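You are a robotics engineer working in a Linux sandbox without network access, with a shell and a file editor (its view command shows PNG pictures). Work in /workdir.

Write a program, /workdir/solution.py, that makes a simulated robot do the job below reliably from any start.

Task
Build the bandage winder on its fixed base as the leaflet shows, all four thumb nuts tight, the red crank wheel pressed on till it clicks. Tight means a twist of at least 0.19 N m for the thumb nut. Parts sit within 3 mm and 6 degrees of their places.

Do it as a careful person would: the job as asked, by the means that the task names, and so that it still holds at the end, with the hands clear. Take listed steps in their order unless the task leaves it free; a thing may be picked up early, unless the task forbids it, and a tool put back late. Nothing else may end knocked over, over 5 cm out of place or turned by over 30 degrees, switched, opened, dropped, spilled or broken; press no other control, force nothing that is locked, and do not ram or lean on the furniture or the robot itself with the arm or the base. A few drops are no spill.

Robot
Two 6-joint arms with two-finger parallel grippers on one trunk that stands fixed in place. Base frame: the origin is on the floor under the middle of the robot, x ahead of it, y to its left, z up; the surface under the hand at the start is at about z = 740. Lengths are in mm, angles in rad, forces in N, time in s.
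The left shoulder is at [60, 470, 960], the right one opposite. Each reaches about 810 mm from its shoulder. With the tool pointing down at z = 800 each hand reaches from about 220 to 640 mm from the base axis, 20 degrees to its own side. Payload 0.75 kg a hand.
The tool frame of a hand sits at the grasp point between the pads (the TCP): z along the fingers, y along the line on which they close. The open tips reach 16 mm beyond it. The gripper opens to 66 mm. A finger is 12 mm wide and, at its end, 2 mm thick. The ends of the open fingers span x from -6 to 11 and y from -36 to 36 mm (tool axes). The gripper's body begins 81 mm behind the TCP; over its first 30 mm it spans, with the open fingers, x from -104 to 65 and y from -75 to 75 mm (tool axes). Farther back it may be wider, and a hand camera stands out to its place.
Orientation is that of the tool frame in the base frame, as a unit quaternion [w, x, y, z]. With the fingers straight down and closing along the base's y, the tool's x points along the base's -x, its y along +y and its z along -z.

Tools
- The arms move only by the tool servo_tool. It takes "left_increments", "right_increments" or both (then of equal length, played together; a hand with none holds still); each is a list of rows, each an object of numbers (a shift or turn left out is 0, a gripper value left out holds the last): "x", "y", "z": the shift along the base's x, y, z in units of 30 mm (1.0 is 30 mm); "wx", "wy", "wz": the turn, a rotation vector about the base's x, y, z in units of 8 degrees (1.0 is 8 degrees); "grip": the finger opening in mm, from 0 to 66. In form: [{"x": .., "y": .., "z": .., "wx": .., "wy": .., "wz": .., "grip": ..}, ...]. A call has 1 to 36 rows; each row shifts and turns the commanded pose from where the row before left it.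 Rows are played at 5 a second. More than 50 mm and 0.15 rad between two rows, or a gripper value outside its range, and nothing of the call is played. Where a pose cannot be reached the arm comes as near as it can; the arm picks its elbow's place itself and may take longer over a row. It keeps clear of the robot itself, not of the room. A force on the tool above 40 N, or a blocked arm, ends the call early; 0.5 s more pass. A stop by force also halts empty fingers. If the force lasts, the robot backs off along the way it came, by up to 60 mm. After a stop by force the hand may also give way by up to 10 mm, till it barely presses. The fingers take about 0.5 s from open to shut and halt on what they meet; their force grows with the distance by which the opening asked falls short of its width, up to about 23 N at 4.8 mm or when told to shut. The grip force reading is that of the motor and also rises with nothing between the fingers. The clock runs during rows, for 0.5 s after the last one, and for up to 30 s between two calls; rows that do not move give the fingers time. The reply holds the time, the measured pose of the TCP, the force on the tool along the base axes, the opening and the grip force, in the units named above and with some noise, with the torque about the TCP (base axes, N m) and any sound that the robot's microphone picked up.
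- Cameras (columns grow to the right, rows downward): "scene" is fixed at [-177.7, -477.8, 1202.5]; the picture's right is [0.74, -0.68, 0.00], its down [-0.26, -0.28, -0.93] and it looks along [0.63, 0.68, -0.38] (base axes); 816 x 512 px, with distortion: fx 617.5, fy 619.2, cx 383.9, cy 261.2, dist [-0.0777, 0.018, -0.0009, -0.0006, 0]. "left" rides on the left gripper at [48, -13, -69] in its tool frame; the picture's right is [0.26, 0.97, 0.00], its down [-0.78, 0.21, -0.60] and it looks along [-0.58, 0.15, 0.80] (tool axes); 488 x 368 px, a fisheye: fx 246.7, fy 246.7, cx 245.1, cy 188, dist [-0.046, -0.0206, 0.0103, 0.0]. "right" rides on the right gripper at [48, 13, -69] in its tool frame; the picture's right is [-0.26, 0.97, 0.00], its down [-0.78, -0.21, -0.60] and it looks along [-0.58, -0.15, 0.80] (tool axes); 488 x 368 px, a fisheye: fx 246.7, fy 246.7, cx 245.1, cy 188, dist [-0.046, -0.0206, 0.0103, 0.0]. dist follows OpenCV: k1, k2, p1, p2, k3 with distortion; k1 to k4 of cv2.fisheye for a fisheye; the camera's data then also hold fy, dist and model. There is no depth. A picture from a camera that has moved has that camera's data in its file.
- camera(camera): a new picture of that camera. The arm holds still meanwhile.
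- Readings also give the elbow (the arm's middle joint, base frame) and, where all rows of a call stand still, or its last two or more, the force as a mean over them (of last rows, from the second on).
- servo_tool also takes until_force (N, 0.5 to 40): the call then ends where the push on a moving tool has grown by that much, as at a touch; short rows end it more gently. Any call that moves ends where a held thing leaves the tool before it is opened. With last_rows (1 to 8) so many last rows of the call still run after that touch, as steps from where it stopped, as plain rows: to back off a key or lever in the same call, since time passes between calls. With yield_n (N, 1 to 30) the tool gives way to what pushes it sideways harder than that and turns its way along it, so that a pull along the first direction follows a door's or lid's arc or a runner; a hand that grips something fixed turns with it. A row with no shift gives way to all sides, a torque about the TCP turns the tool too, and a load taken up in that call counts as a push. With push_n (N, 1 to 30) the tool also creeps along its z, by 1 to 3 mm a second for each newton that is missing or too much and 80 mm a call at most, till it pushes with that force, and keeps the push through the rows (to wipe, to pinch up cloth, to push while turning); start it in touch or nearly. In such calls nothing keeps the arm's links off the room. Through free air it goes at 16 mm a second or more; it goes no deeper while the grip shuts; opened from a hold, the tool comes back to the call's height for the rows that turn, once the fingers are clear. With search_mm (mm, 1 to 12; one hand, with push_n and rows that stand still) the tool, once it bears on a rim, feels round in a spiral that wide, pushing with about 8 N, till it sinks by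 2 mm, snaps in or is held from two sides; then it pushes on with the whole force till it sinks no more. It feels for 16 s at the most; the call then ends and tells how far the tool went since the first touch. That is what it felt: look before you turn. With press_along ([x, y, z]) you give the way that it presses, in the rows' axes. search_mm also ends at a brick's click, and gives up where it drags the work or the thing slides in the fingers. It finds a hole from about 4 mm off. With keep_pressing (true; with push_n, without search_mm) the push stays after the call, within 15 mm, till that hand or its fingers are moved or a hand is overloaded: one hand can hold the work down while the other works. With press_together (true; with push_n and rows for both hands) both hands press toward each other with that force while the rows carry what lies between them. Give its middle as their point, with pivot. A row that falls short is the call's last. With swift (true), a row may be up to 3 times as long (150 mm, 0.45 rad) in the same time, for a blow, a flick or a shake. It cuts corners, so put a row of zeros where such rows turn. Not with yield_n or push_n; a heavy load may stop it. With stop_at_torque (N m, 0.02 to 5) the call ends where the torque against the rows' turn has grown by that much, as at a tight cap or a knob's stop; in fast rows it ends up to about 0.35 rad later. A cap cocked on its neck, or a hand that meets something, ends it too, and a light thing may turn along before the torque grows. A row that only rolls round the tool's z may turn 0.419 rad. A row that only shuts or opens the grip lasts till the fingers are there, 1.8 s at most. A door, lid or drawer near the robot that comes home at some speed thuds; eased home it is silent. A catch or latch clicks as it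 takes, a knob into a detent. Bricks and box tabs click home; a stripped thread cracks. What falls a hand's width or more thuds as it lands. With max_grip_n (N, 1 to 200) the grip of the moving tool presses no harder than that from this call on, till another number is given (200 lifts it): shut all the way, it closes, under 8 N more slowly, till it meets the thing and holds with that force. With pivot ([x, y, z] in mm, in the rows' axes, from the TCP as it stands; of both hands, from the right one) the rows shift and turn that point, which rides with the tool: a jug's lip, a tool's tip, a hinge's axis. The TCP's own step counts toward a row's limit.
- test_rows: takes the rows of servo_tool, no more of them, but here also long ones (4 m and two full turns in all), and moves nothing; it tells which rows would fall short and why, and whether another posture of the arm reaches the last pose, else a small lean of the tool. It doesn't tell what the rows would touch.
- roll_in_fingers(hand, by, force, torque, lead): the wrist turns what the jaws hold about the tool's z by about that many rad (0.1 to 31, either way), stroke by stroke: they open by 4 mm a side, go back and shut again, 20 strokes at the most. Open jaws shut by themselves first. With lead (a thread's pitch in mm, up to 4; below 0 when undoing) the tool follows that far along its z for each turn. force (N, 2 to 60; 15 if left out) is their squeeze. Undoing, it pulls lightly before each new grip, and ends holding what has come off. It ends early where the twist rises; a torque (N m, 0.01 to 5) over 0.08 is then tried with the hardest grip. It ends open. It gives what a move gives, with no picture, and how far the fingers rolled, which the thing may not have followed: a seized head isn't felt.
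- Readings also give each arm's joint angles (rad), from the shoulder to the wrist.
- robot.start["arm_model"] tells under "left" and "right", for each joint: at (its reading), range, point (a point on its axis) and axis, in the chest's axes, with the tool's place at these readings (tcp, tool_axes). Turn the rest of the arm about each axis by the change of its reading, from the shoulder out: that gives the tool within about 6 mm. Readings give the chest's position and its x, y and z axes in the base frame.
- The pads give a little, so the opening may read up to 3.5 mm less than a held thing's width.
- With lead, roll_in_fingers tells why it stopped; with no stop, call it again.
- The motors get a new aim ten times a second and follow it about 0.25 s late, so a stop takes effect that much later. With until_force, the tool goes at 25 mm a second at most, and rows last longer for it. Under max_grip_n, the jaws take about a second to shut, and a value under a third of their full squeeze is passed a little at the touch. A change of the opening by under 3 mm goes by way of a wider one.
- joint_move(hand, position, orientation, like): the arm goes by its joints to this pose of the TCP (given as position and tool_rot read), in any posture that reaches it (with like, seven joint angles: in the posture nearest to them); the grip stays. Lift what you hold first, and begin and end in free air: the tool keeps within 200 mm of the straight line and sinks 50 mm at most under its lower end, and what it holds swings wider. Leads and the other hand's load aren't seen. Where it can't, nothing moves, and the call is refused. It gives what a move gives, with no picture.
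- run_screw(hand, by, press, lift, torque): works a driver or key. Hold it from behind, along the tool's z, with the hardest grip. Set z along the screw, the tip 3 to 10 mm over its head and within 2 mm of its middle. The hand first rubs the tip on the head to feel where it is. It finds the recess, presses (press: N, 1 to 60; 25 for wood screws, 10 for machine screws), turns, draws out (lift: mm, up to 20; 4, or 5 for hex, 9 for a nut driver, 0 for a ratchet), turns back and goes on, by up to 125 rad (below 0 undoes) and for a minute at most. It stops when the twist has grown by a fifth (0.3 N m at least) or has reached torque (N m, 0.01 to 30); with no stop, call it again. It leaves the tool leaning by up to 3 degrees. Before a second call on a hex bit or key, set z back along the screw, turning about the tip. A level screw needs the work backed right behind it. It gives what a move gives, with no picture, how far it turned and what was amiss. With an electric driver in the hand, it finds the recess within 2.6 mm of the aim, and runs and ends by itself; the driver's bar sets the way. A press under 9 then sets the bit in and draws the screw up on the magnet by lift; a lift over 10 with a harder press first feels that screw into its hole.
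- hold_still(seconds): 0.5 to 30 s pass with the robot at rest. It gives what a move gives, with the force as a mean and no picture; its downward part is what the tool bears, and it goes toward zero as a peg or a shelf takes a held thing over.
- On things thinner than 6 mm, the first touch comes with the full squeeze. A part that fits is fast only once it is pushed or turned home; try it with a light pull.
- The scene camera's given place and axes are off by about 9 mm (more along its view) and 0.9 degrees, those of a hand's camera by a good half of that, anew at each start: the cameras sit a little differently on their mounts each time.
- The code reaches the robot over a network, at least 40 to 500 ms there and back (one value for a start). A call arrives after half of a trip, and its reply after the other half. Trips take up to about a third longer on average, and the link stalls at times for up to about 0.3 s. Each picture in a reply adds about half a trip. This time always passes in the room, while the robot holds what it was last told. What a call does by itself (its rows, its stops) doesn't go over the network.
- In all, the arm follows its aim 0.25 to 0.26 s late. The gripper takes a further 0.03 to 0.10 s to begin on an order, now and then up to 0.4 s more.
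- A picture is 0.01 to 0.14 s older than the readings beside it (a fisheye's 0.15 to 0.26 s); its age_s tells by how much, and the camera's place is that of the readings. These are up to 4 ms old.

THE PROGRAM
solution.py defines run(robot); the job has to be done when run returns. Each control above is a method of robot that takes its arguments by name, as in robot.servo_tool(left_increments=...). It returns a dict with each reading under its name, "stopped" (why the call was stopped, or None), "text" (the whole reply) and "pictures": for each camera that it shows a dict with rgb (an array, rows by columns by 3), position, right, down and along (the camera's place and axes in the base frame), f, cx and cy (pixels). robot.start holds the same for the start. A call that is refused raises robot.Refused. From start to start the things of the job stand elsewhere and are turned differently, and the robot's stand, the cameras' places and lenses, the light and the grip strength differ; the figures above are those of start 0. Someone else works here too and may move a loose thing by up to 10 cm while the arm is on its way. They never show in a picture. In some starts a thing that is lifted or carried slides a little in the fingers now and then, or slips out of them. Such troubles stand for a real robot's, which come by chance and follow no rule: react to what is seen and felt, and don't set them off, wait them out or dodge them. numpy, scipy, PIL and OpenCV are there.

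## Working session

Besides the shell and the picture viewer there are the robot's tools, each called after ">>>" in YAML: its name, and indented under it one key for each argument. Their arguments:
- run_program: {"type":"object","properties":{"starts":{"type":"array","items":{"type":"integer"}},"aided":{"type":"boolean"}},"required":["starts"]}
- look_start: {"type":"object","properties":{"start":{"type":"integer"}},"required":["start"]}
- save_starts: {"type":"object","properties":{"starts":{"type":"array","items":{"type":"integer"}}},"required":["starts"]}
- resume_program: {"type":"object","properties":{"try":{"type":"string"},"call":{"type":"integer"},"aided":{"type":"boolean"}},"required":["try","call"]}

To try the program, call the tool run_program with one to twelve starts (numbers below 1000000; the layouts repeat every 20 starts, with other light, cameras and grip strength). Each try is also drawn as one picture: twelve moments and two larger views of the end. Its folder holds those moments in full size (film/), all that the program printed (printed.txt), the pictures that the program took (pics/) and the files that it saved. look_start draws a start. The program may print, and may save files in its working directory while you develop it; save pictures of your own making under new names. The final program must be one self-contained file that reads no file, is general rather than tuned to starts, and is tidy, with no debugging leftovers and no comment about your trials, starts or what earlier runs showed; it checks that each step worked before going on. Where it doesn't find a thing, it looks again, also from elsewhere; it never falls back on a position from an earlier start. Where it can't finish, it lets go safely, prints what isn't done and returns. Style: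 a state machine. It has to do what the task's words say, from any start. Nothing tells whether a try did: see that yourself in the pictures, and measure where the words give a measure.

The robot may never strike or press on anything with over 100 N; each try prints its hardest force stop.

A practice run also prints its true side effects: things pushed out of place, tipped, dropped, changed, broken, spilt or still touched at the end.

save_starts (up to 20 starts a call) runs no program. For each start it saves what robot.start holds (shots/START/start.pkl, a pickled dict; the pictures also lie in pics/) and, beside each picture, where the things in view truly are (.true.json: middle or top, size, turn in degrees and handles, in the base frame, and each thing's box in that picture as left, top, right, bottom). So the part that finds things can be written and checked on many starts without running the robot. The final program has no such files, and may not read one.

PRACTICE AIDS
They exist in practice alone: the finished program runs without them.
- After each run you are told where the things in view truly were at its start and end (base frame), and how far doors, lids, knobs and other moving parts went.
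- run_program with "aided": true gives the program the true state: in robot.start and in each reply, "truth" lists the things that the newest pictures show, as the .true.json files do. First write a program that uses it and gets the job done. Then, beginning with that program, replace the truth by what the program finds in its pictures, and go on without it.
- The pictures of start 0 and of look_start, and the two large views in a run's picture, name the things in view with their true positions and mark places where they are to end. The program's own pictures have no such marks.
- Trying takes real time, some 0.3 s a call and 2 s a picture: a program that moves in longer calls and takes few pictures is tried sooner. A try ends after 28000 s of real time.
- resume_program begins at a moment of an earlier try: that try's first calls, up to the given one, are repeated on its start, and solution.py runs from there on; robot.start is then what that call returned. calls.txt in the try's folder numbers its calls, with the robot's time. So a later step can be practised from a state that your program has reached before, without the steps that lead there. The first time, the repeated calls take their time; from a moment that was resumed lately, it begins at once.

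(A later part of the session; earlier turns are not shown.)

```bash
cd /workdir && ls && wc -l src/*.py && cat src/g_job.py
```

```text
__pycache__
bak
dev
pics
runs
shots
solution.py
src
src_old
start0
tmp
   289 src/a_geometry.py
   106 src/b_models.py
   283 src/c_vision.py
   275 src/d_arm.py
   403 src/e_world.py
   238 src/f_plan.py
   493 src/g_job.py
  2087 total


# ---------------------------------------------------------------------------------------------
# The job
# ---------------------------------------------------------------------------------------------
def view(x, y, z, yaw=0.0, tilt=0.0):
    return flat(x, y, z, yaw) @ turn("y", -tilt) @ DOWN


VIEWS = ([("left", view(*spec)) for spec in ((300, 90, 1010, -10), (410, 170, 1030, -15), (540, 340, 1000, 0),
                                             (420, 370, 1040, 0), (290, 380, 1050, 5))]
         + [("right", view(*spec)) for spec in ((300, -20, 1010, 20), (430, -110, 1020, 20), (530, -230, 1000, 10),
                                                (420, -280, 1040, 0), (290, -260, 1050, 0))])
PARKED = dict(left=view(250, 430, 1000), right=view(250, -430, 1000))

# seat is the part's pose on the plate, and depth is how far it sinks into it along the seat's z.
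Step = namedtuple("Step", "name kind seat depth")
SIDES = (("left", STUD_PLACE), ("right", -STUD_PLACE))
NUT_LEVEL = CHEEK_HEIGHT + BAR_HEIGHT
PITCH = 1.0
MOST_FAILURES = 9       # in one step
STEPS = (
    [Step(f"{side} cheek", "cheek", shift(y=y), STUD_HEIGHT) for side, y in SIDES]
    + [Step(f"roller {i + 1}", "roller", shift(x, 0, floor + 3.85), CHEEK_HEIGHT - floor) for i, (x, floor) in enumerate(ROLLER_SLOTS)]
    + [Step(f"{side} bearing", "bearing", shift(NOTCH_X, y, NOTCH_FLOOR), CHEEK_HEIGHT - NOTCH_FLOOR) for side, y in SIDES]
    + [Step("spindle", "spindle", shift(NOTCH_X, 0, SPINDLE_HEIGHT), 11.0)]
    + [Step(f"{side} clamp bar", "bar", shift(0, y, CHEEK_HEIGHT), STUD_HEIGHT - CHEEK_HEIGHT) for side, y in SIDES]
    + [Step(f"{end} {side} nut", "nut", shift(x, y, NUT_LEVEL), STUD_HEIGHT - NUT_LEVEL)
       for end, x in (("far", STUD_PLACE), ("near", -STUD_PLACE)) for side, y in SIDES[::-1]]
    + [Step("crank wheel", "wheel", shift(NOTCH_X, SPINDLE_STOP, SPINDLE_HEIGHT) @ turn("x", 90), SPINDLE_STOP - SPINDLE_TIP)])


class Job:
    """Each state is a method that returns the name of the next one."""

    def __init__(self, robot):
        self.world = World(robot)
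        self.todo, self.failures = list(STEPS), 0
        self.arm = self.part = self.planner = self.route = self.place = self.grasp = None
        self.tight = False
        self.parked, self.to_fetch = set(), []

    # Helpers -----------------------------------------------------------------------------------
    @property
    def step(self):
        return self.todo[0]

    @property
    def handling(self):
        return HANDLING[self.part.lie]

    def use(self, arm):
        """Takes the other arm out of the way."""
        for other in self.world.arms:
            if other is not arm and other not in self.parked:
                other.travel(PARKED[other.side])
                self.parked.add(other)
        self.parked.discard(arm)
        self.arm = arm

    def look_from(self, arm, T):
        self.use(arm)
        arm.travel(T)
        return self.world.look(arm)

    def holding(self, height, offset=np.eye(4)):
        """The hand's pose that has the held part at a height over its seat."""
        return self.world.plate.T @ self.place @ shift(z=height) @ offset @ inv(self.part.local)

    def feet(self):
        """How far the part's feet are from their places, in the seat's axes."""
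        return apply(inv(self.world.plate.T @ self.place) @ self.part.T, self.handling.feet) - self.handling.feet

    def look_at_load(self):
        fit = self.world.look(self.arm, search=False)
        note("  look", fit.match(self.part), fit.match(self.world.plate), self.arm.width, self.feet().ravel() if self.place is not None else "")
        if (fit.match(self.part) < 0.2 and self.place is not None) or self.arm.width < self.route.width - 5:
            raise Trouble(f"the {self.part.kind} is not in the fingers as it should be")

    def hover(self, height):
        """Moves the part over its seat, and again while friction leaves it off to a side."""
        for _ in range(3):
            self.arm.move(self.holding(height), 8)
            note("  hover", self.feet().ravel())
            if np.abs(self.feet()[:, :2]).max() < 0.9:
                break

    def rub(self, height, radius, yaw):
        """Rubs the held part in widening circles, so that it finds its way in."""
        rows = np.arange(1, 33)
        sizes = np.minimum(rows / 26, (33 - rows) / 5)
        offsets = [flat(radius * size * np.cos(row * np.pi / 4), radius * size * np.sin(row * np.pi / 4), 0,
                        yaw * size * np.sin(row * 0.4 * np.pi)) for row, size in zip(rows, sizes)]
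        joints = self.arm.joints(self.holding(height, np.array(offsets + offsets[-1:] * 2)))
        if self.step.kind == "wheel":
            self.arm.push(joints)
        else:
            self.arm.send(joints + self.arm.band(joints) * (0, 1, 0, 0, 0, 0))
        note("  rubbed", self.feet().ravel())

    def round_stud(self, height, start, end, pace=8.0):
        """Joint angles that take the hand round a nut's stud from one yaw to another, by pace degrees a row."""
        rows = np.arange(int(abs(end - start) / pace) + 3)
        speeds = np.minimum(1 + np.minimum(rows, rows[::-1]), 3)
        yaws = start + (end - start) * np.cumsum(speeds) / speeds.sum()
        return self.arm.joints(self.world.plate.T @ self.step.seat @ shift(z=height) @ turn("z", yaws) @ self.grasp)

    def twist(self, height, first, last):
        """Turns a nut in short steps; tells the yaw reached and whether the fingers slid over it.

        They ride up its corners, and so open a little, only under more twist than a tight nut needs.
        """
        arm, narrowest = self.arm, self.arm.width
        yaws = np.linspace(first, last, int((first - last) / 12.5) + 2)
        for start, end in zip(yaws, yaws[1:]):
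            arm.push(self.round_stud(height, start, end)[-3::2], 1)
            note("    step", first - end, arm.width, arm.torque)
            if arm.width > narrowest + 0.7:
                return end, True
            if norm((apply(arm.T, PAD) - self.planner.seat[:3, 3])[:2]) > 5:
                return end, False
            narrowest = min(narrowest, arm.width)
        return last, False

    def approach(self, grasp):
        """Brings the open fingers round a part that is on the plate."""
        arm, part = self.arm, self.part
        arm.travel(backed(part.T @ grasp, 35), grip=self.route.width + PICK_GAP)
        self.world.look(arm, search=False)
        arm.move(backed(part.T @ grasp, 7), 8)
        arm.push(arm.line(part.T @ grasp, 4))

    def set_out(self, route, planner):
        note("route", planner.part.lie, route.cost, route.arm.side, route.direct, route.skewed, route.goal[:3, 3], route.goal[:3, 2], np.arcsin(route.goal[2, 1]) / DEG, route.span)
        self.route, self.planner, self.part, self.place, self.tight = route, planner, planner.part, None, False
        self.use(route.arm)
        self.arm.clicked = False
        return "pick"

    def let_go(self):
        self.arm.grip(max(self.arm.width, self.route.width) + RELEASE_GAP)
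        self.arm.load = None

    # States: finding things --------------------------------------------------------------------
    def survey(self):
        """Looks over the table.  The plate has to be found before other things can be placed."""
        world, views, pictures = self.world, list(VIEWS), []
        for count, (side, T) in enumerate(views):
            picture = self.look_from(getattr(world, side), T).picture
            if world.plate.state != "unseen":
                picture.camera = SimpleNamespace(T=picture.T)
                pictures.append(picture)
            elif count < len(VIEWS):
                views.insert(max(len(views) - 5, count + 2), (side, shift(30, 0, 10) @ T))
        if world.plate.state == "unseen":
            raise Trouble("the base was not found")
        world.map_strangers(pictures)
        world.left.wall = world.plate.T[1, 3] + WALL
        self.to_fetch = [part for kind in ("bearing", "bar", "nut", "wheel") for part in world.of(kind, "loose") if world.behind_plate(part.T)]
        note("unseen", [p.kind for p in world.parts if p.state == "unseen"], world.plate.T[:2, 3])
        return "choose"

    def search(self):
        """Looks for a missing part from other places, first where such a part was last seen."""
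        world, kind = self.world, self.step.kind
        world.missed = kind
        world.upset.add(kind)
        last = min(world.of(kind, "unseen"), key=lambda part: norm(part.T[:2, 3] - self.arm.T[:2, 3])).T[:3, 3]
        views = [(getattr(world, side), shift(20, 25 - 50 * (self.failures % 2), -45) @ T) for side, T in VIEWS]
        views.sort(key=lambda view: norm(view[1][:2, 3] + (40, 0) - last[:2]))
        for arm, T in [vantage(world.arms, last, 90 * self.failures + yaw) for yaw in (0, 180) if last.any()] + views:
            self.look_from(arm, T)
            if world.of(kind, "loose"):
                return "choose"
        world.decoys.clear()
        raise Trouble(f"no {kind} was found")

    # States: taking a part ---------------------------------------------------------------------
    def choose(self):
        if not self.todo:
            return "finish"
        if self.to_fetch:
            return "fetch"
        world, step = self.world, self.step
        planners = [Planner(world, part, step) for part in world.of(step.kind, "loose")]
        if not planners:
            return "search"
        route, planner = best_route(planners)
        if not np.isfinite(route.cost):
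            for planner in planners:
                world.dismiss(planner.part)
            raise Trouble(f"no grasp reaches a {step.kind}")
        return self.set_out(route, planner)

    def fetch(self):
        """Brings a part round from behind the plate while the winder is not yet in the way."""
        part = self.to_fetch.pop()
        route, planner = best_route([Planner(self.world, part, next(step for step in STEPS if step.kind == part.kind))])
        return self.set_out(route._replace(direct=False), planner) if part.state == "loose" and np.isfinite(route.cost) else "choose"

    def pick(self):
        """Looks at the part from two heights on the way down, and takes it if it has stayed in its place."""
        world, arm, part, route = self.world, self.arm, self.part, self.route
        planned, lie, opening = part.T, part.lie, min(route.span + PICK_GAP, OPEN)
        arm.travel(backed(route.goal, 70), grip=opening)
        picture = world.look(arm, search=False).picture
        before = part.T
        if not world.in_rack(part):
            world.identify(arm, picture, part, [flat(*before[:3, 3], heading(before))], on_table(3, 6), max(0.7 - 0.1 * self.failures, 0.3))
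        if part.state != "loose":
            world.dismiss(part.put(None, before))
        world.search(arm, picture)
        change = gap(planned, part.T)
        note("  seen", part.state, part.lie, change / sigmas(1, 1))
        symmetric = len(self.handling.lying) == len(ALL_TURNS)
        if part.state != "loose" or part.lie != lie or norm(change[:3]) > 12 or (norm(change[3:]) > 15 * DEG and not symmetric):
            raise Trouble(f"the {part.kind} is not where it was")
        relative = inv(part.T) @ shift(*change[:3]) @ route.goal if symmetric else inv(planned) @ route.goal
        rise = shift(z=opening / 2 * abs(route.goal[2, 1]))        # of a leaning hand, whose lower finger must clear the table
        arm.move(rise @ backed(part.T @ relative, 24), 15)
        fit = world.look(arm, search=False)
        note("  near", fit.match(part), gap(arm.T, backed(part.T @ relative, 24)) / sigmas(1, 1))
        if part.state != "loose" or (fit.match(part) < 0.3 and not world.in_rack(part)):
            raise Trouble(f"the {part.kind} is not where it was")
        arm.move(backed(part.T @ relative, 7 + 0.5 * rise[2, 3]), 8)
        arm.push(arm.line(part.T @ relative, 4))
        if rise[2, 3] > 1:
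            arm.grip(route.span + 5)
            arm.press(shift(z=-1) @ part.T @ relative, 4)
        note("  at", gap(arm.T, part.T @ relative) / sigmas(1, 1))
        arm.grip(0)
        note("  width", arm.width, arm.reply[arm.side + "_grip_force"])
        if not route.width - 4.5 < arm.width < (opening - 1 if route.skewed else route.width + 1.5):
            part.state = "unseen"
            world.upset.add(part.kind)
            raise Trouble(f"the fingers missed the {part.kind}")
        slip = inv(shift(*PAD)) @ inv(arm.T) @ part.T @ relative @ shift(*PAD)
        slip = shift(*PAD) @ twist(gap(np.eye(4), slip) * (1, 0, 1, 0, 1, 0)) @ shift(*-PAD)
        part.hold(arm, slip @ inv(relative if lie == "wheel" else route.grasp))
        part.unturned = slip @ inv(relative) if route.skewed and not symmetric else None
        world.unsettle(part)
        arm.move(shift(z=30) @ arm.T, 8)
        return "carry" if route.direct and lie not in FALLS else "stop_over"

    def stop_over(self):
        """Puts the part down where a better grasp can take it; a fallen one is set up if the grasp allows."""
        arm, part = self.arm, self.part
        setting_up = self.route.direct and part.lie in FALLS
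        self.place, self.failures = None, self.failures + 1
        cost, place = self.planner.stopover(arm, inv(part.local), setting_up)
        note("stopover", cost, place[:3, 3], heading(place), setting_up)
        arm.travel(shift(z=25) @ place @ inv(part.local))
        self.look_at_load()
        arm.move(shift(z=7) @ place @ inv(part.local), 8)
        arm.press(shift(z=-1.5) @ place @ inv(part.local), 4)
        note("  down", gap(part.T, place) / sigmas(1, 1))
        self.let_go()
        part.put_down(on_table(2, 2))
        if setting_up:
            part.state = "unseen"
        arm.move(backed(arm.T, 50))
        self.world.look(arm)
        return "choose"

    # States: putting a part in -----------------------------------------------------------------
    def carry(self):
        arm, step = self.arm, self.step
        costs = self.planner.seating(arm, inv(self.part.local)[None])[0]
        note("  seating", costs.min())
        self.place = step.seat @ self.handling.seated[costs.argmin()]
        if step.kind == "nut":
            self.place = step.seat @ turn("z", self.planner.stroke(arm, inv(self.part.local))[0])
        arm.travel(self.holding(max(step.depth + 24, STUD_HEIGHT + 20 - step.seat[2, 3])))
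        self.look_at_load()
        return "insert"

    def insert(self):
        """Brings the part onto its seat and feels for the way in."""
        arm, depth, kind = self.arm, self.step.depth, self.step.kind
        lead_in, radius, yaw = dict(nut=(1.3, 2.5, 0), wheel=(2.5, 4, 0)).get(kind, (2.5, 4, 2))

        def entered():
            return self.feet()[:, 2].max() < depth - lead_in

        for _ in range(4):
            arm.move(self.holding(depth + 11), 8)
            self.look_at_load()
            self.hover(depth + 5)
            arm.press(self.holding(depth - 6), 3)
            note("  down", self.feet().ravel(), arm.force)
            for rubbed in range(3):
                if rubbed or not entered():
                    self.rub(depth - 6, radius, yaw)
                self.look_at_load()
                if entered():
                    return dict(cheek="pass_shoulder", bar="pass_shoulder", nut="start_nut", wheel="press_wheel").get(kind, "push_home")
            arm.push(arm.line(shift(*12 * self.planner.seat[:3, 2]) @ arm.T, 5))
        raise Trouble(f"the {self.step.name} does not go in")

    def pass_shoulder(self):
        """Swings a part to and fro as it comes down over the shoulders at which the studs' threads end.

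        A soft arm that is held up pushes away from its base, so the swings are drawn toward that.
        """
        arm, shoulder = self.arm, STUD_SHOULDER - self.step.seat[2, 3]
        outward = (inv(self.world.plate.T @ self.place)[:3, :3] @ (arm.T - arm.base.T)[:3, 3])[:2]
        outward, rows = complex(*outward) / norm(outward), np.arange(1, 35)
        for swing in (2.8, 3.5, 4.5, 5.5, 3.0, 6.5):
            height = self.feet()[:, 2]
            if height.max() < shoulder - 1.8:
                return "push_home"
            heights = np.interp(rows, (0, 24), (min(height.mean(), shoulder + 5), shoulder - 7))
            swings = swing * np.sin(rows * np.pi / 3) * np.exp(1j * np.array([0, 1.2, -0.6, 0.6, -1.2, 0])[rows // 6])
            offsets = outward * (swings - 0.3 * swing - 0.35 * np.maximum(shoulder - heights, 0)) * ramp(rows, 35, 31)
            arm.push(arm.joints(self.holding(0, np.array([shift(o.real, o.imag, h) for o, h in zip(offsets, heights)]))))
            self.look_at_load()
            note("  swung", swing, int(self.feet()[:, 2].max() < shoulder - 1.8), self.feet().ravel(), arm.force)
        return "push_home"

    def push_home(self):
        """Pushes in short stages, so that a part that binds is not forced but wiggled."""
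        arm, overshoots = self.arm, [5, 5, 8, 8, 11]
        while overshoots:
            aim = max(self.feet()[:, 2].mean() - 18, -3)
            arm.press(self.holding(aim), 6)
            note("  home", self.feet().ravel(), arm.force)
            height = self.feet()[:, 2].max()
            if height > max(aim + 7, 1.5):
                self.rub(max(height - 12, -overshoots[0]), 2, 1)
            elif aim > 0:
                continue
            overshoots.pop(0)
            self.look_at_load()
            if self.feet()[:, 2].max() < 5 and self.feet()[:, 2].mean() < 3.5:
                return "release"
        raise Trouble(f"the {self.step.name} does not go home")

    def start_nut(self):
        """Gives the nut its first turn, pressing it onto the thread."""
        self.grasp, start = inv(self.part.local), heading(self.place)
        first, last = self.planner.stroke(self.arm, self.grasp)
        start += 360 * round((first - start) / 360)
        note("  yaws", start, first, last)
        self.arm.push(self.round_stud(self.feet()[0, 2] - 4, start, last))
        self.place = self.step.seat @ turn("z", last)
        return "release"

    def run_down(self):
        """Turns the nut stroke by stroke, first briskly and then feeling for the end of its way."""
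        world, part, seat, onward = self.world, self.part, self.step.seat, self.planner.onward
        arm = min(onward, key=lambda arm: onward[arm].min() - (arm is self.arm))
        self.use(arm)
        self.grasp = self.planner.grasps[onward[arm].argmin()]
        first, last = self.planner.stroke(arm, self.grasp)
        height, turned, unwatched, slips = self.feet()[0, 2], 0.0, 0.0, 0
        note("  tighten", first, last, self.grasp[:3, 2], height)
        part.mount(world.plate, seat @ shift(z=height))
        self.approach(turn("z", first) @ self.grasp)
        while turned < 360 * (self.step.depth / PITCH + 2):
            ready = world.plate.T @ seat @ shift(z=height + 0.5) @ turn("z", first) @ self.grasp
            arm.settle(ready)
            arm.grip(0)
            if abs(arm.width - self.route.width + 1) > 3:
                raise Trouble(f"the fingers missed the {self.step.name}")
            level = height + (arm.T - ready)[2, 3]
            if height - PITCH * (first - last) / 360 > 2.2 and self.failures < 2:
                arm.push(self.round_stud(level, first, last), 1)
                yaw, slipped = last, False
            else:
                yaw, slipped = self.twist(level, first, last)
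            note("  stroke", first - yaw, slipped, height, level - height, arm.width, arm.force, arm.torque)
            slips = slips + 1 if slipped else 0
            if slips == 3:
                self.tight = True
                return "release"
            turned, unwatched = turned + first - yaw, unwatched + first - yaw
            height = max(height - PITCH * (first - yaw) / 360, 0.5)
            arm.follow(self.round_stud(height + 0.5, yaw, first), 2, self.route.width + PICK_GAP)
            if unwatched > 300:
                part.mount(world.plate, seat @ shift(z=height))
                fit = world.look(arm, search=False)
                note("  nut", fit.match(part), self.feet().ravel(), height)
                height, unwatched = self.feet()[0, 2], 0.0
                if fit.match(part) < 0.3 or (turned > 900 and height > self.step.depth - 3.2):
                    raise Trouble(f"the {self.step.name} does not run on its thread")
        raise Trouble(f"the {self.step.name} does not come tight")

    def press_wheel(self):
        """Pushes the wheel on, a little harder each time, till it clicks."""
        arm = self.arm
        for height in (4, -2, -4.5, -7, -9.5, -12):
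            if not arm.clicked:
                arm.press(self.holding(height), 4)
                note("  pressed", self.feet().ravel(), arm.force, arm.clicked)
        if not arm.clicked:
            raise Trouble("the crank wheel does not click")
        arm.move(shift(*1.5 * self.planner.seat[:3, 2]) @ arm.T, 4)
        return "release"

    def release(self):
        arm, part = self.arm, self.part
        self.grasp = inv(part.T) @ arm.T
        height = max(self.feet()[:, 2].mean(), 0) if part.kind in ("nut", "wheel") else 0
        self.let_go()
        part.mount(self.world.plate, self.place @ shift(z=height))
        arm.move(backed(arm.T, 50), 10)
        return "check"

    def check(self):
        """Looks whether the part is in its seat, short of it or not there at all, if need be from several sides."""
        world, arm, part, step = self.world, self.arm, self.part, self.step
        for yaw in (None, 0, 120, 240):
            fit = world.look(arm) if yaw is None else self.look_from(*vantage([arm], self.planner.seat[:3, 3], yaw))
            match = fit.match(part)
            if match < 0.4:
                places = [self.place @ shift(z=height) for height in np.arange(0, step.depth + 2, 3)]
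                match = world.find_mounted(arm, fit.picture, part, places)
            note("  mounted", match, fit.match(world.plate), self.feet().ravel())
            if match > 0.3 and np.abs(self.feet()[:, :2]).max() < 2.8:
                break
        else:
            part.state, self.place = "unseen", None
            world.upset.add(part.kind)
            raise Trouble(f"the {step.name} is not in its place")
        if part.kind == "nut" and not self.tight:
            return "run_down"
        short = 0.6 * self.feet()[:, 2].mean() + 0.4 * self.feet()[:, 2].max()
        if not arm.clicked if part.kind == "wheel" else short > min(2.2 + 0.6 * self.failures, 4):
            self.failures, self.tight = self.failures + 1, False
            return "run_down" if part.kind == "nut" else "regrip"
        self.todo.pop(0)
        self.failures, self.place = 0, None
        return "choose"

    def regrip(self):
        """Takes hold again of a part that stands short of its seat."""
        arm, part = self.arm, self.part
        self.approach(self.grasp)
        arm.grip(0)
        if abs(arm.width - self.route.width + 1.5) > 3:
            raise Trouble(f"the fingers missed the {self.step.name}")
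        part.hold(arm, inv(arm.T) @ part.T)
        return dict(cheek="pass_shoulder", bar="pass_shoulder", wheel="press_wheel").get(part.kind, "push_home")

    # States: trouble and the end ---------------------------------------------------------------
    def recover(self):
        """Finds out whether the hand still holds its part, and gets clear."""
        world, arm, part = self.world, self.arm, self.part
        at_seat = self.place is not None and np.abs(self.feet()[:, :2]).max() < 8
        height = self.feet()[:, 2].max() if at_seat else np.inf
        if arm.load and arm.width > self.route.width - 5:
            if part.kind in ("nut", "wheel") and height < self.step.depth - 1.5:
                return "release"
            arm.push(arm.line(self.holding(self.step.depth + 15) if height < self.step.depth + 10 else shift(z=20) @ arm.T, 6))
            return "stop_over"
        if arm.load and height < self.step.depth + 10:
            return "release"
        if arm.load:
            part.put_down(on_table(5, 5))
            part.state, arm.load, self.place = "unseen", None, None
            world.upset.add(part.kind)
        arm.grip(max(arm.width + 6, self.route.width + RELEASE_GAP))
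        arm.move(backed(arm.T, 40), 10)
        if self.place is not None:
            return "check"
        world.look(arm)
        return "choose"

    def finish(self):
        """Puts down what the hand may still hold, takes both hands clear and tells what is left to do."""
        for action in (self.free_hand, lambda: self.use(None)):
            try:
                action()
            except Trouble as trouble:
                print(f"While finishing: {trouble}.")
        print("Not done: " + ", ".join(step.name for step in self.todo) + "." if self.todo else "The winder is built.")

    def free_hand(self):
        if self.arm.load:
            getattr(self, self.recover())()


def run(robot):
    job, state = Job(robot), "survey"
    while state:
        try:
            state = getattr(job, state)()
        except (Trouble, robot.Refused) as trouble:
            print(f"Trouble in {state}: {trouble}.")
            job.failures += 1
            state = "recover" if job.part else "survey"
        if state and job.failures > MOST_FAILURES:
            state = "finish"
```

```bash
cd /workdir && cp -r src bak/src_020pre && cat src/e_world.py
```

```text
# ---------------------------------------------------------------------------------------------
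# The things on the table: finding them and keeping track of them
# ---------------------------------------------------------------------------------------------
KIT = dict(plate=1, rack=1, cheek=2, roller=3, bearing=2, spindle=1, bar=2, nut=4, wheel=1)
# How a thing is found: its material, the heights at which that shows, the height of its origin,
# and the turns at which its footprint is tried.
Sign = namedtuple("Sign", "lie material heights level yaws")
SIGNS = (Sign("plate", "brown", (17,), PLATE_HEIGHT, range(0, 90, 6)),
         Sign("roller", "cream", (22,), RACK_AXIS["roller"], range(0, 180, 5)),
         Sign("roller", "cream", (9,), 7, range(0, 180, 5)),
         Sign("spindle", "steel", (21,), RACK_AXIS["spindle"], range(0, 180, 5)),
         Sign("spindle", "steel", (9,), 8.8, range(0, 180, 5)),
         Sign("cheek on its left", "blue", (5, 16), 0, range(0, 180, 5)),
         Sign("cheek", "blue", (12, 32, 52), 0, range(0, 180, 5)),
         Sign("bar", "wood", (2, 10), 0, range(0, 180, 5)),
         Sign("wheel", "red", (3, 16), 0, (0,)),
         Sign("wheel on its rim", "red", (12, 40), 0, range(0, 360, 20)),
         Sign("bearing", "brass", (2, 7, 15), 0, (0,)),
         Sign("nut", "black", (3, 13), 0, (0,)))
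# Turns that leave the footprint much the same, so that only a closer look tells them apart.
TURNS = {**dict.fromkeys(("rack", "roller", "spindle", "bar", "bar on its side", "nut"), (0,)),
         **dict.fromkeys(("cheek", "cheek on its right", "cheek on its left"), (0, 180)),
         **dict.fromkeys(("bearing", "bearing upside down", "nut on its side"), range(0, 180, 30)),
         **dict.fromkeys(("bearing on its side", "bearing on its end"), range(0, 360, 30)),
         **dict.fromkeys(("wheel", "wheel on its rim", "wheel upside down"), range(0, 360, 20)),
         "plate": (0, 90, 180, 270)}
LEAST_SHARE = dict(plate=0.65, rack=0.3, cheek=0.66, roller=0.6, bearing=0.35, spindle=0.4, bar=0.55, nut=0.55, wheel=0.42)
Sighting = namedtuple("Sighting", "lie merit evidence share sound T seen")
CELL = 2.0
AREA_X, AREA_Y = np.arange(180, 860, CELL), np.arange(-560, 660, CELL)


def cells(points):
    """Row and column of points in a map of the table."""
    return (np.clip(np.rint((points[..., 1] - AREA_Y[0]) / CELL), 0, len(AREA_Y) - 1).astype(int),
            np.clip(np.rint((points[..., 0] - AREA_X[0]) / CELL), 0, len(AREA_X) - 1).astype(int))


def fill(image, points, value):
    """Fills the convex hull of points (column, row)."""
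    cv2.fillConvexPoly(image, cv2.convexHull(np.rint(points * 8).astype(np.int32)), value, shift=3)


@functools.cache
def stencil(sign, yaw):
    """A filter that answers 1 to the footprint of a thing with nothing of its colour around it."""
    model = MODELS[sign.lie]
    half = int(model.radius / CELL) + 8
    inner = np.zeros((2 * half + 1,) * 2, np.uint8)
    for solid in model.solids:
        if solid.material == MATERIAL[sign.material]:
            fill(inner, apply(turn("z", yaw), solid.points)[:, :2] / CELL + half, 1)
    ring = cv2.dilate(inner, disc(6)) - cv2.dilate(inner, disc(2))
    return (inner / inner.sum() - ring / ring.sum()).astype(np.float32)


class Part(Frame):
    """state is "unseen", "loose", "held" or "mounted"."""

    def __init__(self, belief, kind):
        super().__init__(belief, MODELS[kind])
        self.kind, self.lie, self.state = kind, kind, "unseen"
        self.unturned = None        # its pose in a skewed hand, in case the fingers have not lined it up
        self.evidence = 0.0         # what speaks for its lying this way round

    def lay(self, T, sigma, lie=None):
        self.put(None, T, sigma, shift(*T[:3, 3]))
        self.state, self.lie = "loose", lie or self.lie
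        self.model = MODELS[self.lie]

    def nudge(self, sigma):
        """It may have been moved by about that much."""
        self.belief.P[self.slots, self.slots] += np.diag((sigma / np.maximum(self.sigma, 1e-9)) ** 2)

    def put_down(self, sigma):
        self.lay(flat(*self.T[:2, 3], TABLE - self.model.underside, heading(self.T)), sigma)

    def hold(self, arm, T, slide=1.0):
        self.put(arm.hand, T, sigmas((2 * slide, 0.4, 2 * slide), (1.0, 3 * slide, 1.0)), shift(*PAD))
        self.state, arm.load = "held", self

    def mount(self, plate, T):
        self.put(plate, T, sigmas(1.5, 2))
        self.state = "mounted"


class Plan:
    """A picture laid flat on the table, to search for footprints in."""

    REACH = 340

    def __init__(self, picture):
        self.picture, self.levels = picture, {}
        x, y = picture.T[:2, 3]
        self.xs, self.ys = AREA_X[np.abs(AREA_X - x) < self.REACH], AREA_Y[np.abs(AREA_Y - y) < self.REACH]

    def read(self, image, height):
        if height not in self.levels:
            x, y = np.meshgrid(self.xs, self.ys)
            points = np.c_[x.ravel(), y.ravel(), np.full(x.size, TABLE + height)]
            self.levels[height] = self.picture.pixels(points).reshape(*x.shape, 2)
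        return self.picture.read(image.astype(np.float32), self.levels[height])

    def candidates(self, sign, free):
        """The likeliest poses of a thing among the free pixels, best first."""
        likeness = ramp(self.picture.like(sign.material), 0.3, 0.7) * free
        shown = np.min([self.read(likeness, height) for height in sign.heights], axis=0)
        area, found = np.sum(stencil(sign, 0) > 0), []
        _, labels = cv2.connectedComponents(cv2.dilate((shown > 0.5).astype(np.uint8), disc(4)))
        for label, (rows, columns) in enumerate(find_objects(labels), 1):
            patch = shown[rows, columns] * (labels[rows, columns] == label)
            for _ in range(3):
                if patch.sum() < 0.3 * area:
                    break
                scores = np.array([cv2.filter2D(patch, -1, stencil(sign, yaw), borderType=cv2.BORDER_CONSTANT)
                                   for yaw in sign.yaws])
                turned, row, column = best = np.unravel_index(scores.argmax(), scores.shape)
                if scores[best] < 0.3:
                    break
                T = flat(self.xs[columns][column], self.ys[rows][row], TABLE + sign.level, sign.yaws[turned])
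                found.append((scores[best], T))
                taken = np.zeros(patch.shape, np.uint8)
                fill(taken, (apply(T, MODELS[sign.lie].points)[:, :2] - (self.xs[columns][0], self.ys[rows][0])) / CELL, 1)
                patch = patch * (cv2.dilate(taken, disc(3)) == 0)
        return [T for _, T in sorted(found, key=lambda item: -item[0])]


class World:
    def __init__(self, robot):
        self.belief = Belief()
        self.arms = self.left, self.right = [Arm(robot, self.belief, side) for side in ("left", "right")]
        self.parts = [Part(self.belief, kind) for kind, count in KIT.items() for _ in range(count)]
        self.plate, self.rack = self.parts[:2]
        self.trial, self.decoys, self.missed = Frame(self.belief), [], None
        self.upset = set()      # kinds of parts of which one may have fallen
        self.strangers = np.zeros((len(AREA_Y), len(AREA_X)), np.float32)

    def of(self, kind, state):
        return [part for part in self.parts if part.kind == kind and part.state == state]

    def known(self):
        return [part for part in self.parts if part.state != "unseen"]

    def hiding(self, arm):
        other = self.left if arm is self.right else self.right
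        return self.known() + arm.fingers + other.fingers + [other.body]

    def look(self, arm, search=True):
        """Takes a picture, and learns from it where the hand and the things are."""
        picture = arm.snap()
        if self.plate.state != "unseen" and Outline(picture, self.plate, self.hiding(arm)).doubt() > 2.5:
            self.anchor(arm, picture)
        fit = self.track(arm, picture)
        if search:
            self.search(arm, picture)
        return fit

    def anchor(self, arm, picture):
        """Brings a hand that is badly known to terms with the plate, if that is far from where it should show."""
        fit = Fit(picture, [self.plate], self.hiding(arm))
        plain = fit.match(self.plate)
        fit.undo()
        free = picture.valid & ~picture.cover(arm.fingers, 2)
        for T in Plan(picture).candidates(SIGNS[0], free)[:1] if plain < 0.65 else ():
            quarter = 90 * round((heading(self.plate.T) - heading(T)) / 90)
            self.trial.model = self.plate.model
            self.trial.put(picture.camera, inv(picture.T) @ T @ turn("z", quarter), sigmas(10, 4))
            fit = Fit(picture, [self.trial], arm.fingers, 20)
            better, seen = fit.share(self.trial) > 0.55 and fit.match(self.trial) > plain + 0.08, self.trial.local
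            note("anchor", plain, fit.share(self.trial), fit.match(self.trial), better)
            fit.undo()
            if better:
                self.belief.align(self.plate, self.trial.put(picture.camera, seen))

    def track(self, arm, picture):
        """Fits all known things; those that are plainly not where they were become unseen."""
        bodies, hiding = self.known(), self.hiding(arm)
        if arm.load:
            self.refit_load(arm, picture)
        for spindle in filter(self.in_rack, bodies):
            T = inv(self.rack.T) @ spindle.T
            notch = flat(T[0, 3] - wrap(T[0, 3] - 20, 40), T[1, 3], T[2, 3], heading(T) - wrap(heading(T), 180))
            self.belief.tie(spindle, self.trial.put(self.rack, notch), sigmas((0.8, 99, 99), (99, 99, 0.5)))
        fit = Fit(picture, bodies, hiding)
        poor = [body for body in fit.outlines if fit.match(body) < 0.3]
        if poor:
            fit.undo()
            for body in poor:
                if body.state == "loose" and body is not self.plate and not self.in_rack(body) and self.gone(picture, body, hiding):
                    body.state = "unseen"
            fit = Fit(picture, [body for body in bodies if body not in poor], self.hiding(arm))
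        fit.keep()
        return fit

    def in_rack(self, part):
        """Whether a part is the spindle in its notch.  It mirrors the table, so the rack is the better guide to it."""
        return part.kind == "spindle" and part.state == self.rack.state == "loose" and part.T[2, 3] > TABLE + 15

    def dismiss(self, part):
        """What was taken for a part is passed over until a search has found nothing better."""
        part.state = "unseen"
        self.decoys.append((part.kind, part.T[:2, 3]))

    def unsettle(self, part):
        """Taking a part may have nudged those around it."""
        for other in self.known():
            if other.state == "loose" and other is not self.plate and norm(other.T[:2, 3] - part.T[:2, 3]) < part.model.radius + 50:
                other.nudge(on_table(2.5, 1.5))

    def find_mounted(self, arm, picture, part, places):
        """Takes the best fitting of several poses on the plate as that of a part, and tells how well it fits."""
        results = []
        for place in places:
            part.mount(self.plate, place)
            fit = Fit(picture, [part], self.hiding(arm))
            results.append((fit.match(part), place))
            fit.undo()
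        part.mount(self.plate, max(results, key=lambda result: result[0])[1])
        fit = Fit(picture, [part], self.hiding(arm))
        fit.keep()
        return fit.match(part)

    def refit_load(self, arm, picture):
        """A held part may have slid or swung in the fingers since it was last seen."""
        part, before, results = arm.load, arm.load.local, []
        guesses = [(swing, slide, shift(*PAD) @ turn("y", swing) @ shift(*-PAD) @ before) for swing, slide
                   in ((0, 0.3), (0, 1), (3, 1), (-3, 1), (7, 1), (-7, 1), (12, 1.5), (-12, 1.5), (18, 2), (-18, 2), (0, 4))]
        if part.unturned is not None:
            way = gap(shift(*-PAD) @ before, shift(*-PAD) @ part.unturned)[3:]
            guesses += [(0, 2, shift(*PAD) @ pose(rotation=rotation(way * share)) @ shift(*-PAD) @ before) for share in (0.25, 0.5, 0.75, 1)]
        for swing, slide, guess in guesses:
            part.hold(arm, guess, slide)
            fit = Fit(picture, [part], self.hiding(arm))
            results.append((0.75 * fit.match(part) + 0.25 * fit.share(part) - 0.003 * abs(swing), part.local))
            fit.undo()
            if results[-1][0] > 0.72:
                break
        share, found = max(results, key=lambda result: result[0])
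        note("load", np.array([r[0] for r in results]), gap(before, found) / sigmas(1, 1))
        part.hold(arm, found if share > 0.3 else before, 0.3)

    @staticmethod
    def colour(picture, body, hiding):
        """The share of a body that is in view, and how much that looks as it should."""
        pixels = picture.pixels(apply(body.T, body.model.skin[::1 + len(body.model.skin) // 150]))
        _, owner, material, _ = picture.render([body] + [other for other in hiding if other is not body], pixels)
        shown = (owner == 0) & picture.inside(pixels)
        if not shown.any():
            return 0.0, 0.0
        column, row = np.rint(pixels[shown]).astype(int).T
        return shown.sum() / max(np.sum(picture.render([body], pixels)[1] == 0), 1), picture.likeness[material[shown], row, column].mean()

    def gone(self, picture, body, hiding):
        shown, colour = self.colour(picture, body, hiding)
        return shown > 0.6 and colour < 0.4 and norm(body.T[:3, 3] - picture.T[:3, 3]) < 380

    def search(self, arm, picture):
        """Looks for the things that are unseen."""
        plan = Plan(picture)
        for sign in SIGNS:
            kind = sign.lie.split()[0]
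            wanted = len(self.of(kind, "unseen"))
            if wanted and self.worth_trying(sign, kind):
                free = picture.valid & ~picture.cover(self.hiding(arm), 1)
                for T in list(filter(self.on_bench, plan.candidates(sign, free)))[:wanted + 2]:
                    for part in self.of(kind, "unseen")[:1]:
                        self.identify(arm, picture, part, [T], on_table(4, 4 if len(sign.yaws) > 30 else 12))
            if sign is SIGNS[1]:
                self.search_rack(arm, picture)
        for spindle in self.of("spindle", "loose"):
            self.orient(arm, picture, spindle)

    def on_bench(self, T):
        x, y, _ = (T - self.plate.T)[:3, 3]
        return self.plate.state == "unseen" or (x > BENCH_FRONT + 8 and y < WALL - 20)

    def behind_plate(self, T):
        """Whether poses lie where the finished winder stands in the hands' way."""
        x, y = np.moveaxis((T - self.plate.T)[..., :2, 3], -1, 0)
        return (x > 95) & (np.abs(y) < 125)

    def worth_trying(self, sign, kind):
        """A known rack tells where its parts lie.  Steel looks much like a shadow, so it is a last resort."""
        usual = sign.lie == kind and (kind not in RACK_AXIS or (sign.level == RACK_AXIS[kind]) == (self.rack.state == "unseen"))
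        if kind == "spindle":
            return usual and self.missed == kind
        return kind == "plate" or (self.plate.state != "unseen" and (usual or kind in self.upset))

    def search_rack(self, arm, picture):
        """The rack shows little of itself and the spindle has no colour, so the rollers lead to both."""
        def in_notch(rack, part):
            x, y, _ = apply(inv(rack), part.T[:3, 3])
            return np.abs(x - np.array(RACK_NOTCHES)).min() < 6 and abs(y) < 7

        racked = [part for part in self.of("roller", "loose") if part.T[2, 3] > TABLE + 15 and norm((part.T - picture.T)[:3, 3]) < 420]
        if racked and (self.rack.state == "unseen" or not ("roller" in self.upset or all(in_notch(self.rack.T, part) for part in racked))):
            places = [part.T @ shift(-x, 0, -RACK_AXIS["roller"]) for part in racked for x in RACK_NOTCHES]
            places = [T for k, T in enumerate(places) if all(norm((T - other)[:3, 3]) > 5 for other in places[:k])]
            counts = [sum(in_notch(T, part) for part in racked) for T in places]
            self.identify(arm, picture, self.rack, [T for T, count in zip(places, counts) if count == max(counts)], on_table(2, 1))
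            for part in self.of("bar", "loose") + racked if self.rack.state == "loose" else ():
                if self.overlaps(part) if part.kind == "bar" else not in_notch(self.rack.T, part):
                    part.state = "unseen"
        for kind in RACK_AXIS if self.rack.state == "loose" else ():
            for part in self.of(kind, "unseen")[:1]:
                self.identify(arm, picture, part, [self.rack.T @ shift(x, 0, RACK_AXIS[kind]) for x in range(-100, 101, 40)], on_table(2.5, 1.5))

    def orient(self, arm, picture, spindle):
        """The ends of the spindle differ little, so the evidence of all pictures is added up."""
        hiding, self.trial.model = [body for body in self.hiding(arm) if body is not spindle], spindle.model
        evidence = []
        for half in HALF_TURNS:
            fit = Fit(picture, [self.trial.put(None, spindle.T @ half, on_table(3, 3))], hiding, 10)
            evidence.append(fit.evidence(self.trial))
            fit.undo()
        if min(evidence) > -99:
            spindle.evidence += evidence[0] - evidence[1]
            note("orient", evidence[0] - evidence[1], spindle.evidence)
        if spindle.evidence < 0:
            spindle.rest, spindle.evidence = spindle.rest @ HALF_TURNS[1], -spindle.evidence
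            spindle.nudge(on_table(3, 1))
            self.belief.set(self.belief.x)

    def identify(self, arm, picture, part, places, sigma, strictness=1.0):
        """Takes the place, lie and turn that fit best, if they fit well, as those of a thing.

        A strictness under 1 is for a thing that was seen there before.
        """
        part.state, upset = "unseen", part.kind in self.upset
        places = [T for T in places if not any(kind == part.kind and norm(T[:2, 3] - spot) < 15 for kind, spot in self.decoys)]
        lies = [part.kind] + [lie for lie in FALLS if upset and lie.startswith(part.kind)]
        propped = sigmas((0, 0, 5), (4, 4, 0)) * (upset and part.model.radius > 70)     # it may rest on other things
        sightings = [sighting for lie in lies for sighting in self.sightings(arm, picture, part, lie, places, sigma + propped, strictness)]
        bests = [max(own, key=lambda sighting: sighting.merit) for _, own in itertools.groupby(sightings, lambda sighting: sighting.lie)]
        best = max(bests, key=lambda sighting: sighting.evidence, default=None)
        if best: note("identify", part.kind, [(b.lie[len(part.kind):], round(b.evidence), round(b.share, 2)) for b in bests], best.T[:3, 3].round(), best.sound)
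        if best and best.sound:
            part.lay(best.T, on_table(40, 12) + propped, best.lie)
            self.belief.align(part, self.trial.put(picture.camera, best.seen))
            Fit(picture, [part], self.hiding(arm), 4).keep()
            part.evidence *= strictness < 1
        else:
            part.state = "unseen"

    def sightings(self, arm, picture, part, lie, places, sigma, strictness):
        """Fits a thing that lies in a certain way, from the turns at these places that have its colour best."""
        hiding, starts = [body for body in self.hiding(arm) if body is not part], []
        least_shown = 0.25 if part is self.rack or strictness < 1 else 0.55
        least_colour = 0.35 if part.kind in ("bearing", "rack") else 0.45
        for T in [place @ turn("z", yaw) for place in places for yaw in TURNS[lie]]:
            part.lay(T, sigma, lie)
            shown, colour = self.colour(picture, part, hiding)
            if shown > least_shown and not self.overlaps(part):
                starts.append((colour, T))
        for _, T in sorted(starts, key=lambda start: -start[0])[:2 if lie == "wheel" else 8]:
            part.lay(T, sigma, lie)
            fit = Fit(picture, [part], hiding, 20 if part is self.plate else 10)
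            shown, colour = self.colour(picture, part, hiding)
            share, evidence, T = fit.share(part, 1 - strictness), fit.evidence(part), part.T
            colour -= self.halo(picture, part, hiding) * (1 if strictness == 1 else ramp(share, 0.8, 0.5))
            sound = share > strictness * LEAST_SHARE[part.kind] and shown > least_shown and colour > strictness * least_colour
            if max(TURNS[lie]) < 180 and abs(wrap(heading(T) - heading(places[0]))) > 90 and len(places) == 1:
                T = T @ HALF_TURNS[1]
            sighting = Sighting(lie, evidence if part.kind == "bearing" else share, evidence, share, sound, T, inv(picture.T) @ T)
            fit.undo()
            yield sighting

    @staticmethod
    def halo(picture, part, hiding):
        """What it counts against a small part that its colour goes on around it."""
        if part.kind not in ("bearing", "nut"):
            return 0.0
        ring = picture.cover([part], 5) & ~picture.cover([part], 2) & ~picture.cover(hiding, 2) & picture.valid
        spill = picture.likeness[part.model.solids[0].material][ring].sum() / (ring.sum() + 1)
        return float(spill) * (10 if part.kind == "bearing" else 2)

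    def overlaps(self, part):
        """Whether the middle of a thing lies within the bounds of another."""
        middle = apply(part.T, part.model.middle)
        for other in self.known():
            if other is not part and not (other is self.rack and middle[2] > TABLE + 15 and part.kind in RACK_AXIS) and part is not self.rack:
                point = apply(inv(other.T), middle)
                if np.all((point > other.model.points.min(axis=0) - 4) & (point < other.model.points.max(axis=0) + 4)):
                    return True
        return False

    def map_strangers(self, pictures):
        """Heights of the coloured things that are no parts of the kit."""
        x, y = np.meshgrid(AREA_X[::2], AREA_Y[::2])
        heights = np.array([10, 30, 50, 70, 90])
        votes = np.zeros((len(heights), *x.shape))
        for picture in pictures:
            rgb = picture.rgb + 0.03
            tint = np.log(rgb.max(axis=2) / rgb.min(axis=2))
            vote = np.where(tint > 0.25, 1.0 * ~picture.cover(self.known(), 5), -9.0 * (tint < 0.1) * (rgb[..., 1] > 0.6))
            for level, height in zip(votes, heights):
                pixels = picture.pixels(np.c_[x.ravel(), y.ravel(), np.full(x.size, TABLE + height)]).reshape(*x.shape, 2)
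                level += picture.read((vote * picture.valid).astype(np.float32), pixels, cv2.INTER_NEAREST)
        solid = [cv2.morphologyEx((level > 1.5).astype(np.uint8), cv2.MORPH_OPEN, disc(1)) for level in votes]
        tops = np.max(solid * (heights + 15)[:, None, None], axis=0).astype(np.float32)
        self.strangers = cv2.resize(tops, self.strangers.shape[::-1], interpolation=cv2.INTER_NEAREST)
```

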